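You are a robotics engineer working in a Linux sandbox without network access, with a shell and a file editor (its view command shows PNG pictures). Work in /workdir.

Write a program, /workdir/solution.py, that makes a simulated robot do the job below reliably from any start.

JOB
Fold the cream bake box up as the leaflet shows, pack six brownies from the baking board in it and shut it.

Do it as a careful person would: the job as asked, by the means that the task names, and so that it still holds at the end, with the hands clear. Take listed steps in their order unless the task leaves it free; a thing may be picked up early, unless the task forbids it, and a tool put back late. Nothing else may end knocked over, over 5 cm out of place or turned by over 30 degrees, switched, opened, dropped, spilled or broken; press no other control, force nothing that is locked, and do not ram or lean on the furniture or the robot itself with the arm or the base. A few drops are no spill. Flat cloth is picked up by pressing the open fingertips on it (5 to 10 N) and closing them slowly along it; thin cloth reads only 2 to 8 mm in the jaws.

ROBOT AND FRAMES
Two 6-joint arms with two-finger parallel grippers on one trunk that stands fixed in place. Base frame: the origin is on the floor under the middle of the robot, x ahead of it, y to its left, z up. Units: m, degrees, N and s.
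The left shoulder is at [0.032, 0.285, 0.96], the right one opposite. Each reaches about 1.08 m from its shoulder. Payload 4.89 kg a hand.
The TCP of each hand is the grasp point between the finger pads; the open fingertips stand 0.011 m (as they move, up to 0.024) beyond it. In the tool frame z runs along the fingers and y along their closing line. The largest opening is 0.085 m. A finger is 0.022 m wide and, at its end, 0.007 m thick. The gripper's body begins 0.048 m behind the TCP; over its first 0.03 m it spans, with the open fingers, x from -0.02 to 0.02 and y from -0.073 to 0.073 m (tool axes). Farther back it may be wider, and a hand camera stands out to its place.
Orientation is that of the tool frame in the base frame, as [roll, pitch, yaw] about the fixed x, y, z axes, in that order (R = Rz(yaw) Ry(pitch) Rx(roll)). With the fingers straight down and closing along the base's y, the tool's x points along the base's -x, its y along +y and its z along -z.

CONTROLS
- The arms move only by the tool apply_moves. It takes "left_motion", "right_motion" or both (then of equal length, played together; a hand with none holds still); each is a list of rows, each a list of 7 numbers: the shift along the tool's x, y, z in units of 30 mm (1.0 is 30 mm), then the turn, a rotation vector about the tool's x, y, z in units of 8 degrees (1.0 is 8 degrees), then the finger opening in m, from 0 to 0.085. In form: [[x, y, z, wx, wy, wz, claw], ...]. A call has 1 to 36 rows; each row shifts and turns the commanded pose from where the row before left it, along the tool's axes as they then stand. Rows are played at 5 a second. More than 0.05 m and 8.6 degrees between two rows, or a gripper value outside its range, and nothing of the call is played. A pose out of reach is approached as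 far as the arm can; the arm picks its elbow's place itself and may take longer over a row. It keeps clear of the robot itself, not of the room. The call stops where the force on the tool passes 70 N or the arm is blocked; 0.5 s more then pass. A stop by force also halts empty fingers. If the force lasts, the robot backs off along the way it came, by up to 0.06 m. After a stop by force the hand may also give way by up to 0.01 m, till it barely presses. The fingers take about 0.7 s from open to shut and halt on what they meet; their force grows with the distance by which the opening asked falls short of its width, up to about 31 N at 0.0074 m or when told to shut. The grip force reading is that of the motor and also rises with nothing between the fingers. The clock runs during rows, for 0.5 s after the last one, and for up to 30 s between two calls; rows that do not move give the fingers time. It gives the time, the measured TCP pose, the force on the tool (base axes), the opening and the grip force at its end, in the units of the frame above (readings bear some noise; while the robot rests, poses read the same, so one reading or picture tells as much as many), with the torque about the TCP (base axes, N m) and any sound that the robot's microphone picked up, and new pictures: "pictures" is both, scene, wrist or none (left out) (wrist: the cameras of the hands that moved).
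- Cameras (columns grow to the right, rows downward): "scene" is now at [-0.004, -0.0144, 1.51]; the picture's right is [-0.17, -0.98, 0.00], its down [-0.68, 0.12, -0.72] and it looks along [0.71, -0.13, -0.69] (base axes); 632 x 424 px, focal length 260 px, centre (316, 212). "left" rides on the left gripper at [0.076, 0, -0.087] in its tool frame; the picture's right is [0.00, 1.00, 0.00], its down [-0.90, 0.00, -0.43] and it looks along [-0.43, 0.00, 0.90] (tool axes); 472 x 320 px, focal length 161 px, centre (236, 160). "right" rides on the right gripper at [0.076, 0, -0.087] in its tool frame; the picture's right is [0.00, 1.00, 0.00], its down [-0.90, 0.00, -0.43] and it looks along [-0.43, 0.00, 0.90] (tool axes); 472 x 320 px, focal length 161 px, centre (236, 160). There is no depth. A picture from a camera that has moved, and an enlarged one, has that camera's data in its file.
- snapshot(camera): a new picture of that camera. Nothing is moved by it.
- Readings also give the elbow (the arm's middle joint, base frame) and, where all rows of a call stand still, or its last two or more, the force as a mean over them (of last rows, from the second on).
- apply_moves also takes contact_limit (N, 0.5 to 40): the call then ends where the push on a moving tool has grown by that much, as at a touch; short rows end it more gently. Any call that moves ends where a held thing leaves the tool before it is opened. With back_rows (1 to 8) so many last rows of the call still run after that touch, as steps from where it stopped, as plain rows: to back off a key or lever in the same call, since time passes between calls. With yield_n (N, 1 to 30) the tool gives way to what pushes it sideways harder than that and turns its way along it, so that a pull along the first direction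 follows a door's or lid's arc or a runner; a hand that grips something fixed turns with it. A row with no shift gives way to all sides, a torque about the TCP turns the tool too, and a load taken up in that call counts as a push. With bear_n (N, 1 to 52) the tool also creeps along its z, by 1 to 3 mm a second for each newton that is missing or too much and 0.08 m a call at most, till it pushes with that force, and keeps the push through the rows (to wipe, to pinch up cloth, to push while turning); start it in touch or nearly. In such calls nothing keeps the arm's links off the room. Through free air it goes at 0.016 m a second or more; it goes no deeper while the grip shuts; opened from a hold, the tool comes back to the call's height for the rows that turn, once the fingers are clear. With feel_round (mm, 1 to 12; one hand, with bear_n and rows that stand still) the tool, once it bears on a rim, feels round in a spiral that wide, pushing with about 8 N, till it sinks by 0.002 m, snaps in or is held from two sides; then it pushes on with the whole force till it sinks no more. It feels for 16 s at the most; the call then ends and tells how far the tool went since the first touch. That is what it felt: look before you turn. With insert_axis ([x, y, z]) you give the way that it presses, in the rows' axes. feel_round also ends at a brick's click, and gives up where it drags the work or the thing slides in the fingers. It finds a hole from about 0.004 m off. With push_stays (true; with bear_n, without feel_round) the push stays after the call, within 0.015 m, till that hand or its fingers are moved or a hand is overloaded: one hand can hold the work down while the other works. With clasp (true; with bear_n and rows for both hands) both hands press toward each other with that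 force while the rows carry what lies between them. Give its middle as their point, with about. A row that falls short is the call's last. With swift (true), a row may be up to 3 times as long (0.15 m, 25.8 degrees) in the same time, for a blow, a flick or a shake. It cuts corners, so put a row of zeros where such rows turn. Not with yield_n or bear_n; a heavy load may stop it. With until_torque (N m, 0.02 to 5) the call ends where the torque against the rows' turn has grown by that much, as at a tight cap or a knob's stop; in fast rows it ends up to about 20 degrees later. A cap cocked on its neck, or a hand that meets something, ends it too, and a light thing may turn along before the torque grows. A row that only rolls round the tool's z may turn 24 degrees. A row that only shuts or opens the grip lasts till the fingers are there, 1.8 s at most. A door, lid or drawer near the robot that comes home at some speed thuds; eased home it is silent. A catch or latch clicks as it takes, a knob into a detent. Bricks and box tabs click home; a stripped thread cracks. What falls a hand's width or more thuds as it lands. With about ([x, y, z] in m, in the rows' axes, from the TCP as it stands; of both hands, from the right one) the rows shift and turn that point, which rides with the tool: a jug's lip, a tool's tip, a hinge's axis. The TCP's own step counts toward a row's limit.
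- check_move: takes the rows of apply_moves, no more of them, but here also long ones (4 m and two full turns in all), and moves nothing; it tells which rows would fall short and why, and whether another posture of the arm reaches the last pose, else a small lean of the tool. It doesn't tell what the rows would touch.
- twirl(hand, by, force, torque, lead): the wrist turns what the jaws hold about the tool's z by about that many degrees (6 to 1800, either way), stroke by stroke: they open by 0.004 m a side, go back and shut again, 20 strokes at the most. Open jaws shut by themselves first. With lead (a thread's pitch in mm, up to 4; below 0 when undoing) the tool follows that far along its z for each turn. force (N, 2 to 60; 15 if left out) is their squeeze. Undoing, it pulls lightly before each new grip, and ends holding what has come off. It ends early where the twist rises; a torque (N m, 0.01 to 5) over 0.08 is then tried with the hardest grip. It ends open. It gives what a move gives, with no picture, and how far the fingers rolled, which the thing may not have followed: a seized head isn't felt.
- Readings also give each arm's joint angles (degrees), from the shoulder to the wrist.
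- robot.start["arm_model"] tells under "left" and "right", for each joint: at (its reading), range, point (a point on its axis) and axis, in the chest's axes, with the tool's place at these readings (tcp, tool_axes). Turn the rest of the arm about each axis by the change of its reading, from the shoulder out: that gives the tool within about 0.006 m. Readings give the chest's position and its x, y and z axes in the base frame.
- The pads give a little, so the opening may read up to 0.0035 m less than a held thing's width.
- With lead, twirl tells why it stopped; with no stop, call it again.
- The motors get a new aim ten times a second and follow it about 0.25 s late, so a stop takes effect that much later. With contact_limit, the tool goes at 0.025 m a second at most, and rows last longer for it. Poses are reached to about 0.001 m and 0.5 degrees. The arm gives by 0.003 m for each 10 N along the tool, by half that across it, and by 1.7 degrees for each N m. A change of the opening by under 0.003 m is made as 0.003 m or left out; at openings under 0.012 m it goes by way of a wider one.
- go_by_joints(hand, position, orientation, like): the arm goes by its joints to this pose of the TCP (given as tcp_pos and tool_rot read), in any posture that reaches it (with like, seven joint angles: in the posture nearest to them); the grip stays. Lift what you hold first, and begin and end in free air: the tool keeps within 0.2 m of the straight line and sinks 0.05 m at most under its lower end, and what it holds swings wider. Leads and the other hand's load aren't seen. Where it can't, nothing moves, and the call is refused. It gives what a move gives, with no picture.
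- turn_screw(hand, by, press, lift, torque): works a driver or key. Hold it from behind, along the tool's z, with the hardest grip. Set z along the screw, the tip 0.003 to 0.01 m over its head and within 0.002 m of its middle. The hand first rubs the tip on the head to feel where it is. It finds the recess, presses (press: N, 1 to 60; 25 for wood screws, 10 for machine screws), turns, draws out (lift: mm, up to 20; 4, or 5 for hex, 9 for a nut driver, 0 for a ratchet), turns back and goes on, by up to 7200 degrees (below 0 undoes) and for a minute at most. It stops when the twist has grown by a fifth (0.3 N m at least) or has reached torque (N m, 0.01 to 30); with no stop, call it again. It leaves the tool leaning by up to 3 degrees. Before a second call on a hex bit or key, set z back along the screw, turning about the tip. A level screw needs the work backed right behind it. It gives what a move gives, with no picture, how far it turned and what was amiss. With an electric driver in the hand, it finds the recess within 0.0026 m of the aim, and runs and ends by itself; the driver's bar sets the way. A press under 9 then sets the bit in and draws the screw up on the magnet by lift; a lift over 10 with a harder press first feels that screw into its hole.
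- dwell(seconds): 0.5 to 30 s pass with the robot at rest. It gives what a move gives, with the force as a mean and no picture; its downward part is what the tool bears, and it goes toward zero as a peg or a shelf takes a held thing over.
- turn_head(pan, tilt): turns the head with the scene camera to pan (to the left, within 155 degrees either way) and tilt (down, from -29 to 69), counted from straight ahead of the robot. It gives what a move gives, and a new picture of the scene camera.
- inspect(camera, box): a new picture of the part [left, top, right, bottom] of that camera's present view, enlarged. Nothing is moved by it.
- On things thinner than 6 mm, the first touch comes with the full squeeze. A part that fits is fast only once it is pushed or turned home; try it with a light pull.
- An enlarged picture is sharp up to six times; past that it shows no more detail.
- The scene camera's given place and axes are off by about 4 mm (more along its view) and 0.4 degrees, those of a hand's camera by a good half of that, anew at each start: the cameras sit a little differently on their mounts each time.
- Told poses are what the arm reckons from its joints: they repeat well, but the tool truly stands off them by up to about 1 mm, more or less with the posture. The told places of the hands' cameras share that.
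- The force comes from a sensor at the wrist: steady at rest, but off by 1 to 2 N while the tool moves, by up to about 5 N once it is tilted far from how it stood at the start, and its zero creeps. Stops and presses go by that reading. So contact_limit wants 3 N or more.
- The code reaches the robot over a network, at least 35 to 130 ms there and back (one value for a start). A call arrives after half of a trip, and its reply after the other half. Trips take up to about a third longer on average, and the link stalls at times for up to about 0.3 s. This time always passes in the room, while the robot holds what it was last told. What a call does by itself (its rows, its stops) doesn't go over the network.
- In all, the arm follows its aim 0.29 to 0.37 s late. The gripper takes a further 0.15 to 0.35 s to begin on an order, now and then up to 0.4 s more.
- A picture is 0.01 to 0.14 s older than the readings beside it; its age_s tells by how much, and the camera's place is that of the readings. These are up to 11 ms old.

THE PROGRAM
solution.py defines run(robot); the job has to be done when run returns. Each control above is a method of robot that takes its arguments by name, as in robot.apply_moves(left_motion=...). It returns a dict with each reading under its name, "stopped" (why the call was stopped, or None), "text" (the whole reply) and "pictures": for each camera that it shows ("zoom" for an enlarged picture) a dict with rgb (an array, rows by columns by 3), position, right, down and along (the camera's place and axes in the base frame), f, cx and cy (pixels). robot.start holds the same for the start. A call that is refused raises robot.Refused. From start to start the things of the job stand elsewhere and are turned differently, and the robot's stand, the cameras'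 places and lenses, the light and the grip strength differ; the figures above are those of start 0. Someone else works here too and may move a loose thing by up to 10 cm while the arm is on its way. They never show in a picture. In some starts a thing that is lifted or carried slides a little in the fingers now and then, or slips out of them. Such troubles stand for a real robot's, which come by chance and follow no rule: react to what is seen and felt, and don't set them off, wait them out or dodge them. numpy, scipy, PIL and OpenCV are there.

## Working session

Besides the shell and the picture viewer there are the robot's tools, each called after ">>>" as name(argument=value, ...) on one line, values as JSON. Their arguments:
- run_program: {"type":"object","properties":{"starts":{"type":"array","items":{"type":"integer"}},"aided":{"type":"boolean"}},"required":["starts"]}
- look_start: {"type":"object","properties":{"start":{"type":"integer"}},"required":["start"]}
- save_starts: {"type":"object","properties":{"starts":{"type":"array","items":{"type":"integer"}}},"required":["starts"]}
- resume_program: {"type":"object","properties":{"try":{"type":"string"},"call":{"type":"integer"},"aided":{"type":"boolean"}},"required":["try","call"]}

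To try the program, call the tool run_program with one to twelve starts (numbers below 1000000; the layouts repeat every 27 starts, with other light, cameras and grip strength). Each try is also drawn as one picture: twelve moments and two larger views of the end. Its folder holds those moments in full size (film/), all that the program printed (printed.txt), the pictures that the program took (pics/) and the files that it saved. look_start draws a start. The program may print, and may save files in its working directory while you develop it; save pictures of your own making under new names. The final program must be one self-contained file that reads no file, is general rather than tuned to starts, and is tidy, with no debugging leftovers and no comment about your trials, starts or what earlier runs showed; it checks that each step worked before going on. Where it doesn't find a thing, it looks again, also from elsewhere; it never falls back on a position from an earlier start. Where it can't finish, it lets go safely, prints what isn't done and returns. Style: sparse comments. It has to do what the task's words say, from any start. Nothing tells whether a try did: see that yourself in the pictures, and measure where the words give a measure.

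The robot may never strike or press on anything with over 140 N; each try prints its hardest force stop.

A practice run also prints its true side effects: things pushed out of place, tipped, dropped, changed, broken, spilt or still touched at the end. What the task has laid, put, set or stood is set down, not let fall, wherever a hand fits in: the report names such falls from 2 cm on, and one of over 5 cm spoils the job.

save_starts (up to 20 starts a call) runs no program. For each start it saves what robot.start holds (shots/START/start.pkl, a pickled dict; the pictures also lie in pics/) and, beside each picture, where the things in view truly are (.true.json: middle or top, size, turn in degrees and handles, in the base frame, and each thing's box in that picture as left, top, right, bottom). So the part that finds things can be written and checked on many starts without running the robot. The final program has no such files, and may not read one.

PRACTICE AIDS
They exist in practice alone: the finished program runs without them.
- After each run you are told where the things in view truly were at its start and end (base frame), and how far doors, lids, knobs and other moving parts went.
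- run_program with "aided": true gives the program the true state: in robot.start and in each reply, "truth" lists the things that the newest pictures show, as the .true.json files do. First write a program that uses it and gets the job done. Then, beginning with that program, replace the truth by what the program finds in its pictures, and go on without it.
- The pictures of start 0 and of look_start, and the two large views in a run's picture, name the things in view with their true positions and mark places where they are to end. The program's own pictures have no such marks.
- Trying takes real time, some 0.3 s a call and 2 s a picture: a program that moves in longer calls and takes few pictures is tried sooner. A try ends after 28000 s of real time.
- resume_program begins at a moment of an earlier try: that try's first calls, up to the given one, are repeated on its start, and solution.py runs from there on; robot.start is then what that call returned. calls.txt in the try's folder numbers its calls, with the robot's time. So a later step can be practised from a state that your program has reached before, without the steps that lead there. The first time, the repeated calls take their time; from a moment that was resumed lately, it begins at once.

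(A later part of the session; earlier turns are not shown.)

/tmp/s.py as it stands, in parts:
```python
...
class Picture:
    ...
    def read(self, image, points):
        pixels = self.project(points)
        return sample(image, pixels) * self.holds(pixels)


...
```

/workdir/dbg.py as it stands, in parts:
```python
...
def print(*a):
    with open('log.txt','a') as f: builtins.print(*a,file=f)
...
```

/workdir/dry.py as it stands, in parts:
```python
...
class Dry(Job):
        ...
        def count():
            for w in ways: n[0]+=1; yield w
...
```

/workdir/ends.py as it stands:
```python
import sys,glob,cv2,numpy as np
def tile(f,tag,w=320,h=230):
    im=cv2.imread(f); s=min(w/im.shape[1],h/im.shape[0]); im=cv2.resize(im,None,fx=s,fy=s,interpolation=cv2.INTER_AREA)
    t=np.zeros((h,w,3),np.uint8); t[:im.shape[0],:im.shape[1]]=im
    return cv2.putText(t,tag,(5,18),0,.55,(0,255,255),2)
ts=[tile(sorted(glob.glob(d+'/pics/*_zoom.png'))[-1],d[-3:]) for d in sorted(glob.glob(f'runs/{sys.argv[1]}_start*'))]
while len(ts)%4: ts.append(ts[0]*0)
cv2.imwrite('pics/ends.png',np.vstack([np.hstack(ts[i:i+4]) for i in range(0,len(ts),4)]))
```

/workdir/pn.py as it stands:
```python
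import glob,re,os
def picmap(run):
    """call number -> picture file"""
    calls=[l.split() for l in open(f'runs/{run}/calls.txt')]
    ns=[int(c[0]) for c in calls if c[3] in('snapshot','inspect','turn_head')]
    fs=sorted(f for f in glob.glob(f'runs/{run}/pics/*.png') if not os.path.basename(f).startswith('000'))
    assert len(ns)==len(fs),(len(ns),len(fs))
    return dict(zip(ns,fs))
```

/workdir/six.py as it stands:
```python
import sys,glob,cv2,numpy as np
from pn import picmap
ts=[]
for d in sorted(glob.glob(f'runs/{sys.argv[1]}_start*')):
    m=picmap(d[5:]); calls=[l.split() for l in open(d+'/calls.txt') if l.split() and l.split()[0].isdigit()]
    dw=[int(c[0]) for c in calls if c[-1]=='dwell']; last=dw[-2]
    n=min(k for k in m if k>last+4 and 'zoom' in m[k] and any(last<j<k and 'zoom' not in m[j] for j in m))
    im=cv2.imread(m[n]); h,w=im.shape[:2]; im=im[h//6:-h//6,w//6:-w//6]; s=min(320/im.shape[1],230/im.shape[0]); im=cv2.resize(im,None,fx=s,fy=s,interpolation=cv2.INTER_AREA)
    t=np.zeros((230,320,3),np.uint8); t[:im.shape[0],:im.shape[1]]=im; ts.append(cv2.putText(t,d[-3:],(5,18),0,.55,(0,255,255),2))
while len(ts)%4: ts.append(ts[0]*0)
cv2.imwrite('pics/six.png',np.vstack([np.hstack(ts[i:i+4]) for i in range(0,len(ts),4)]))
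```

View /workdir/pics/both.png

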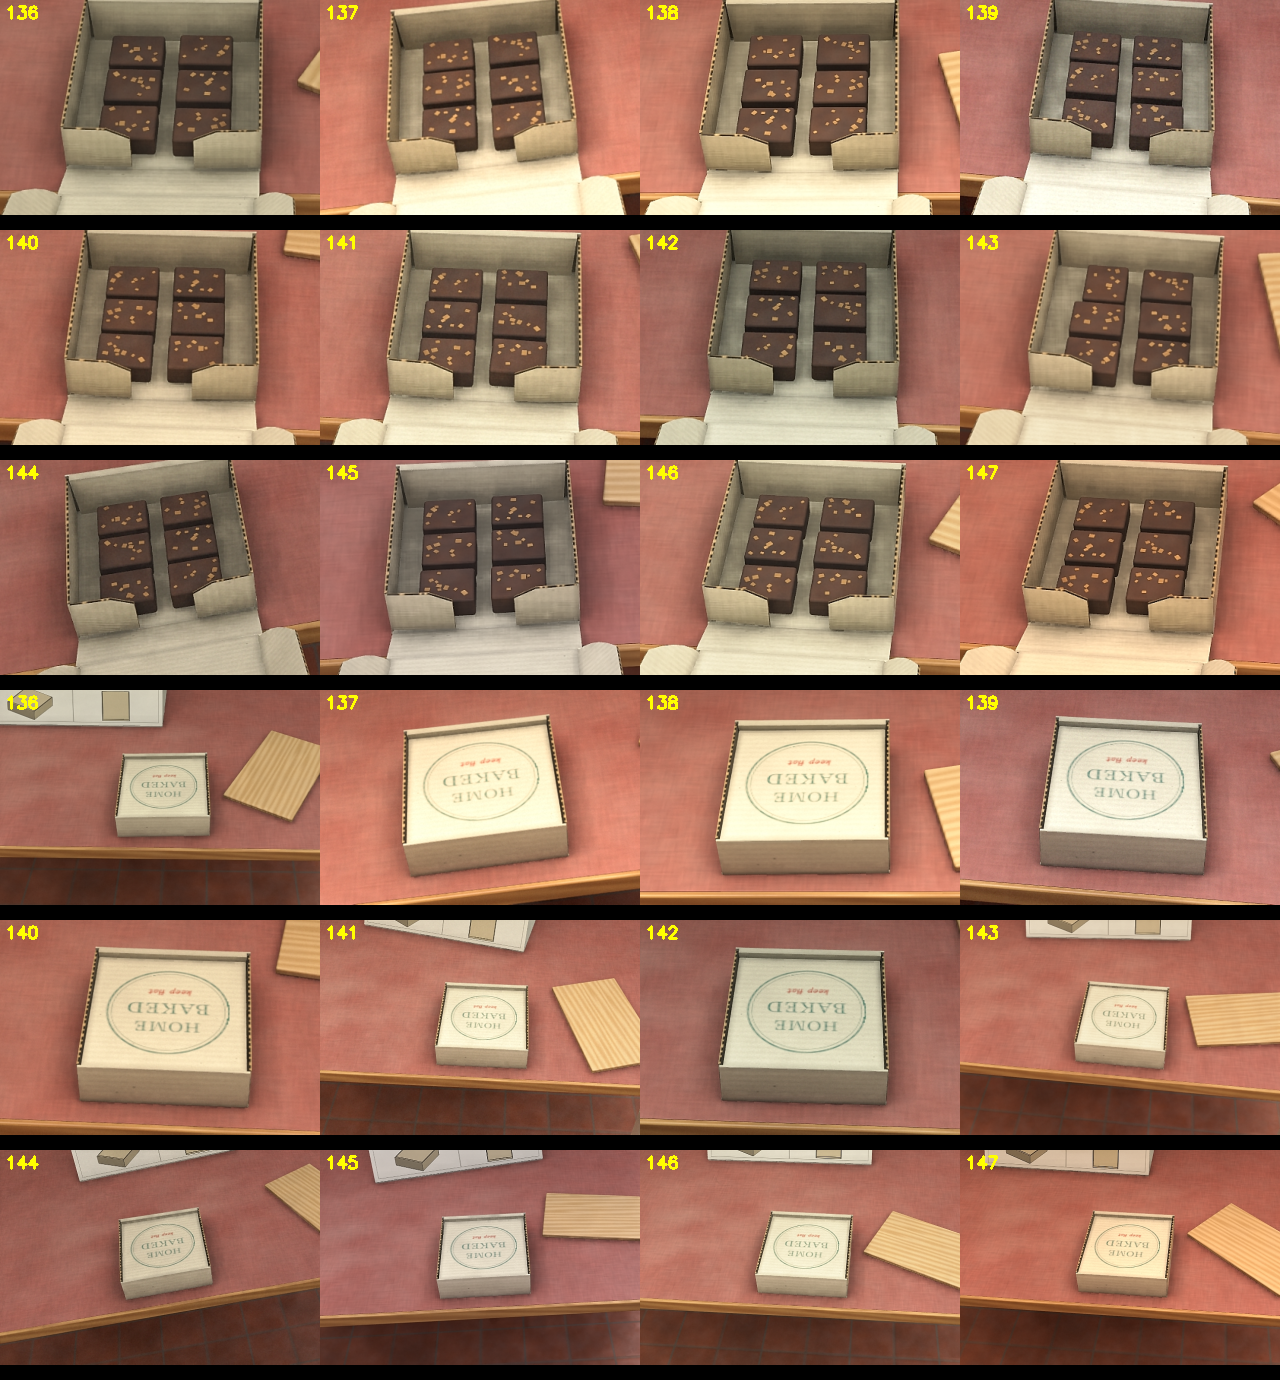

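>>> run_program(starts=[148,149,150])

```text
start 148: the program ran to its end; ended at 861 s after 464 calls; force stops 0; side effects: none; picture: runs/072_start148/film.png
truly, at the start (base frame, m): cream bake box middle [0.785, 0.199, 0.741], turned -15.0 degrees; brownie middle [0.836, -0.15, 0.761], turned -48.0 degrees; cream bake box inside top [0.786, 0.2, 0.743], turned -15.0 degrees; brownie middle [0.723, -0.153, 0.761], turned -46.0 degrees; brownie middle [0.895, -0.092, 0.761], turned -43.0 degrees; brownie middle [0.776, -0.208, 0.761], turned -50.0 degrees; brownie middle [0.783, -0.095, 0.761], turned -46.0 degrees; brownie middle [0.842, -0.037, 0.761], turned -46.0 degrees; cream bake box left front ear middle [0.647, 0.114, 0.741], turned to -0.0 degrees (shut 90.0, open 0.0); cream bake box left side middle [0.677, 0.228, 0.741], turned to 0.0 degrees (shut 90.0, open 0.0); cream bake box front wall middle [0.755, 0.085, 0.741], turned to -0.0 degrees (shut 90.0, open 0.0); cream bake box wall top middle [0.748, 0.058, 0.741], turned to -0.0 degrees (shut 90.0, open 0.0); cream bake box left back ear middle [0.707, 0.341, 0.741], turned to 0.0 degrees (shut 90.0, open 0.0); cream bake box inner wall middle [0.74, 0.03, 0.741], turned to 0.0 degrees (shut 90.0, open 0.0); cream bake box back wall middle [0.816, 0.312, 0.741], turned to -0.0 degrees (shut 90.0, open 0.0); baking board middle [0.809, -0.122, 0.745], turned -46.0 degrees
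truly, at the end (base frame, m): 
truly, parts that move: cream bake box left front ear turns from 90 (shut) to 0 (open) degrees: -0 at the start, -32.5 to 91.5 on the way, 89.6 at the end; cream bake box left side turns from 90 (shut) to 0 (open) degrees: 0 at the start, 0 to 148.1 on the way, 89.9 at the end; cream bake box front wall turns from 90 (shut) to 0 (open) degrees: -0 at the start, -0.1 to 90.4 on the way, 89.4 at the end; cream bake box wall top turns from 90 (shut) to 0 (open) degrees: -0 at the start, -0 to 97.4 on the way, 91.5 at the end; cream bake box left back ear turns from 90 (shut) to 0 (open) degrees: 0 at the start, -32.5 to 89.8 on the way, 89.8 at the end; cream bake box inner wall turns from 90 (shut) to 0 (open) degrees: 0 at the start, 0 to 100 on the way, 87.7 at the end; cream bake box back wall turns from 90 (shut) to 0 (open) degrees: -0 at the start, -0.1 to 90.3 on the way, 90.3 at the end; cream bake box left lid wing turns from 90 (shut) to 0 (open) degrees: 0 at the start, 0 to 92.9 on the way, 88 at the end
The box is folded, packed with six brownies and shut.

start 149: the program ran to its end; ended at 896 s after 475 calls; force stops 0; side effects: none; picture: runs/072_start149/film.png
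truly, at the start (base frame, m): cream bake box middle [0.835, 0.19, 0.741], turned -34.0 degrees; brownie middle [0.553, 0.002, 0.761], turned 171.0 degrees; cream bake box inside top [0.836, 0.191, 0.743], turned -34.0 degrees; brownie middle [0.617, -0.169, 0.761], turned 176.0 degrees; brownie middle [0.623, -0.086, 0.761], turned 176.0 degrees; brownie middle [0.547, -0.081, 0.761], turned 174.0 degrees; brownie middle [0.629, -0.003, 0.761], turned 176.0 degrees; brownie middle [0.541, -0.163, 0.761], turned 179.0 degrees; cream bake box left front ear middle [0.677, 0.154, 0.741], turned to -0.0 degrees (shut 90.0, open 0.0); cream bake box left side middle [0.742, 0.252, 0.741], turned to 0.0 degrees (shut 90.0, open 0.0); baking board middle [0.585, -0.083, 0.745], turned 176.0 degrees; cream bake box wall top middle [0.754, 0.068, 0.741], turned to -0.0 degrees (shut 90.0, open 0.0); cream bake box inner wall middle [0.739, 0.045, 0.741], turned to 0.0 degrees (shut 90.0, open 0.0); cream bake box front wall middle [0.77, 0.092, 0.741], turned to -0.0 degrees (shut 90.0, open 0.0); cream bake box left back ear middle [0.806, 0.349, 0.741], turned to 0.0 degrees (shut 90.0, open 0.0); cream bake box right front ear middle [0.863, 0.03, 0.741], turned to -0.0 degrees (shut 90.0, open 0.0)
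truly, at the end (base frame, m): cream bake box middle [0.679, 0.192, 0.741], turned 44.0 degrees; brownie middle [0.736, 0.184, 0.754], turned 135.0 degrees; cream bake box inside top [0.678, 0.193, 0.743], turned 44.0 degrees; brownie middle [0.689, 0.136, 0.754], turned 134.0 degrees; brownie middle [0.701, 0.221, 0.754], turned 135.0 degrees; brownie middle [0.654, 0.172, 0.754], turned 134.0 degrees; brownie middle [0.666, 0.258, 0.754], turned 135.0 degrees; brownie middle [0.616, 0.212, 0.754], turned 134.0 degrees; cream bake box right back ear middle [0.659, 0.295, 0.767], turned to 90.0 degrees (shut 90.0, open 0.0); cream bake box back wall middle [0.615, 0.257, 0.767], turned to 90.5 degrees (shut 90.0, open 0.0); cream bake box left back ear middle [0.576, 0.214, 0.767], turned to 90.0 degrees (shut 90.0, open 0.0)
truly, parts that move: cream bake box left front ear turns from 90 (shut) to 0 (open) degrees: -0 at the start, -49.1 to 92.3 on the way, 89.6 at the end; cream bake box left side turns from 90 (shut) to 0 (open) degrees: 0 at the start, 0 to 152.2 on the way, 89.8 at the end; cream bake box wall top turns from 90 (shut) to 0 (open) degrees: -0 at the start, -0 to 93.3 on the way, 93.2 at the end; cream bake box inner wall turns from 90 (shut) to 0 (open) degrees: 0 at the start, 0 to 99.1 on the way, 85.9 at the end; cream bake box front wall turns from 90 (shut) to 0 (open) degrees: -0 at the start, -0.2 to 90.6 on the way, 89.5 at the end; cream bake box left back ear turns from 90 (shut) to 0 (open) degrees: 0 at the start, -49 to 90 on the way, 90 at the end; cream bake box right front ear turns from 90 (shut) to 0 (open) degrees: -0 at the start, -38.3 to 92.4 on the way, 89.6 at the end; cream bake box lid turns from 90 (shut) to 0 (open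) degrees: 0 at the start, -0.8 to 90.4 on the way, 90.4 at the end
The box is folded, packed with six brownies and shut.

start 150: the program ran to its end; ended at 877 s after 455 calls; force stops 0; side effects: none; picture: runs/072_start150/film.png
truly, at the start (base frame, m): cream bake box middle [0.799, 0.138, 0.741], turned 4.0 degrees; brownie middle [0.85, -0.237, 0.761], turned 106.0 degrees; cream bake box inside top [0.799, 0.14, 0.743], turned 4.0 degrees; brownie middle [0.93, -0.219, 0.761], turned 101.0 degrees; brownie middle [1.028, -0.274, 0.761], turned 103.0 degrees; brownie middle [0.948, -0.293, 0.761], turned 103.0 degrees; brownie middle [0.867, -0.312, 0.761], turned 103.0 degrees; brownie middle [1.011, -0.2, 0.761], turned 98.0 degrees; cream bake box left back ear middle [0.679, 0.246, 0.741], turned to 0.0 degrees (shut 90.0, open 0.0); cream bake box left side middle [0.687, 0.13, 0.741], turned to 0.0 degrees (shut 90.0, open 0.0); cream bake box left lid wing middle [0.68, 0.363, 0.741], turned to 0.0 degrees (shut 90.0, open 0.0); cream bake box back wall middle [0.79, 0.255, 0.741], turned to -0.0 degrees (shut 90.0, open 0.0); cream bake box left front ear middle [0.696, 0.013, 0.741], turned to -0.0 degrees (shut 90.0, open 0.0); baking board middle [0.939, -0.256, 0.745], turned 103.0 degrees; cream bake box lid middle [0.782, 0.367, 0.741], turned to 0.0 degrees (shut 90.0, open 0.0); cream bake box inner wall middle [0.812, -0.036, 0.741], turned to 0.0 degrees (shut 90.0, open 0.0)
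truly, at the end (base frame, m): cream bake box middle [0.744, 0.041, 0.741], turned 90.0 degrees
truly, parts that move: cream bake box left back ear turns from 90 (shut) to 0 (open) degrees: 0 at the start, -45.4 to 90 on the way, 90 at the end; cream bake box left side turns from 90 (shut) to 0 (open) degrees: 0 at the start, 0 to 151.3 on the way, 89.9 at the end; cream bake box left lid wing turns from 90 (shut) to 0 (open) degrees: 0 at the start, 0 to 90.9 on the way, 88 at the end; cream bake box back wall turns from 90 (shut) to 0 (open) degrees: -0 at the start, -0.1 to 90.5 on the way, 90.5 at the end; cream bake box left front ear turns from 90 (shut) to 0 (open) degrees: -0 at the start, -45.5 to 89.8 on the way, 89.6 at the end; cream bake box lid turns from 90 (shut) to 0 (open) degrees: 0 at the start, -0.7 to 91.7 on the way, 91.7 at the end; cream bake box inner wall turns from 90 (shut) to 0 (open) degrees: 0 at the start, 0 to 111.1 on the way, 88.9 at the end; cream bake box lid flap turns from 90 (shut) to 0 (open) degrees: 0 at the start, 0 to 153.3 on the way, 91.2 at the end
The box is folded, packed with six brownies and shut.
```

```bash
cd /workdir && cat > grips.py <<'E'
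import glob,itertools
for d in sorted(glob.glob('runs/068_start*')+glob.glob('runs/07[1-9]_start*')):
    c=[l.split() for l in open(d+'/calls.txt')]
    g=[list(v) for k,v in itertools.groupby(c,key=lambda x:x[3]) if k=='dwell'][:-1]
    print(d[-3:],len(g),[(int(x[0][0]),len(x)) for x in g] if len(g)!=6 else '',open(d+'/printed.txt').read().count('trying again') or '')
E
python3 grips.py; python3 ends.py 072 && python3 six.py 072 && python3 -c "
import cv2,numpy as np
cv2.imwrite('pics/both.png',np.vstack([cv2.imread('pics/six.png'),cv2.imread('pics/ends.png')])[:,:960])"
```

```text
124 7 [(281, 2), (302, 2), (324, 2), (346, 2), (369, 2), (390, 2), (412, 2)] 
125 7 [(292, 2), (323, 2), (344, 2), (365, 2), (386, 2), (407, 2), (429, 2)] 
126 6  2
127 6  
128 6  
129 6  1
130 6  
131 6  
132 6  
133 6  1
134 6  
135 6  
136 6  
137 7 [(283, 2), (304, 2), (325, 2), (347, 2), (368, 2), (389, 2), (410, 2)] 
138 6  
139 6  
140 6  
141 6  
142 6  
143 8 [(282, 2), (309, 2), (335, 2), (357, 2), (378, 2), (400, 2), (422, 2), (443, 2)] 
144 6  1
145 6  
146 6  
147 6  
148 6  
149 6  
150 6  
```

View /workdir/pics/both.png

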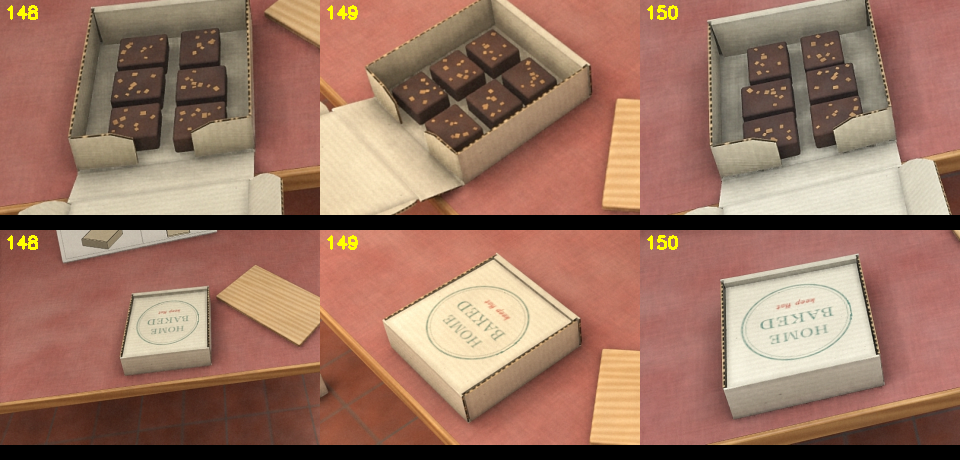

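```bash
cd /workdir && for d in runs/068_start124 runs/071_start136 runs/072_start150; do cmp solution.py $d/solution.py && echo same as $d; done; python3 -m py_compile solution.py && echo compiles; cat runs/068_start*/printed.txt runs/07[12]_start*/printed.txt | sed 's/shut\./shut.\n/g' | grep . | sort | uniq -c
```

```text
same as runs/068_start124
same as runs/071_start136
same as runs/072_start150
compiles
     27 The box is folded, packed with six brownies and shut.
      5 packing: the brownie is not where it was; trying again
```

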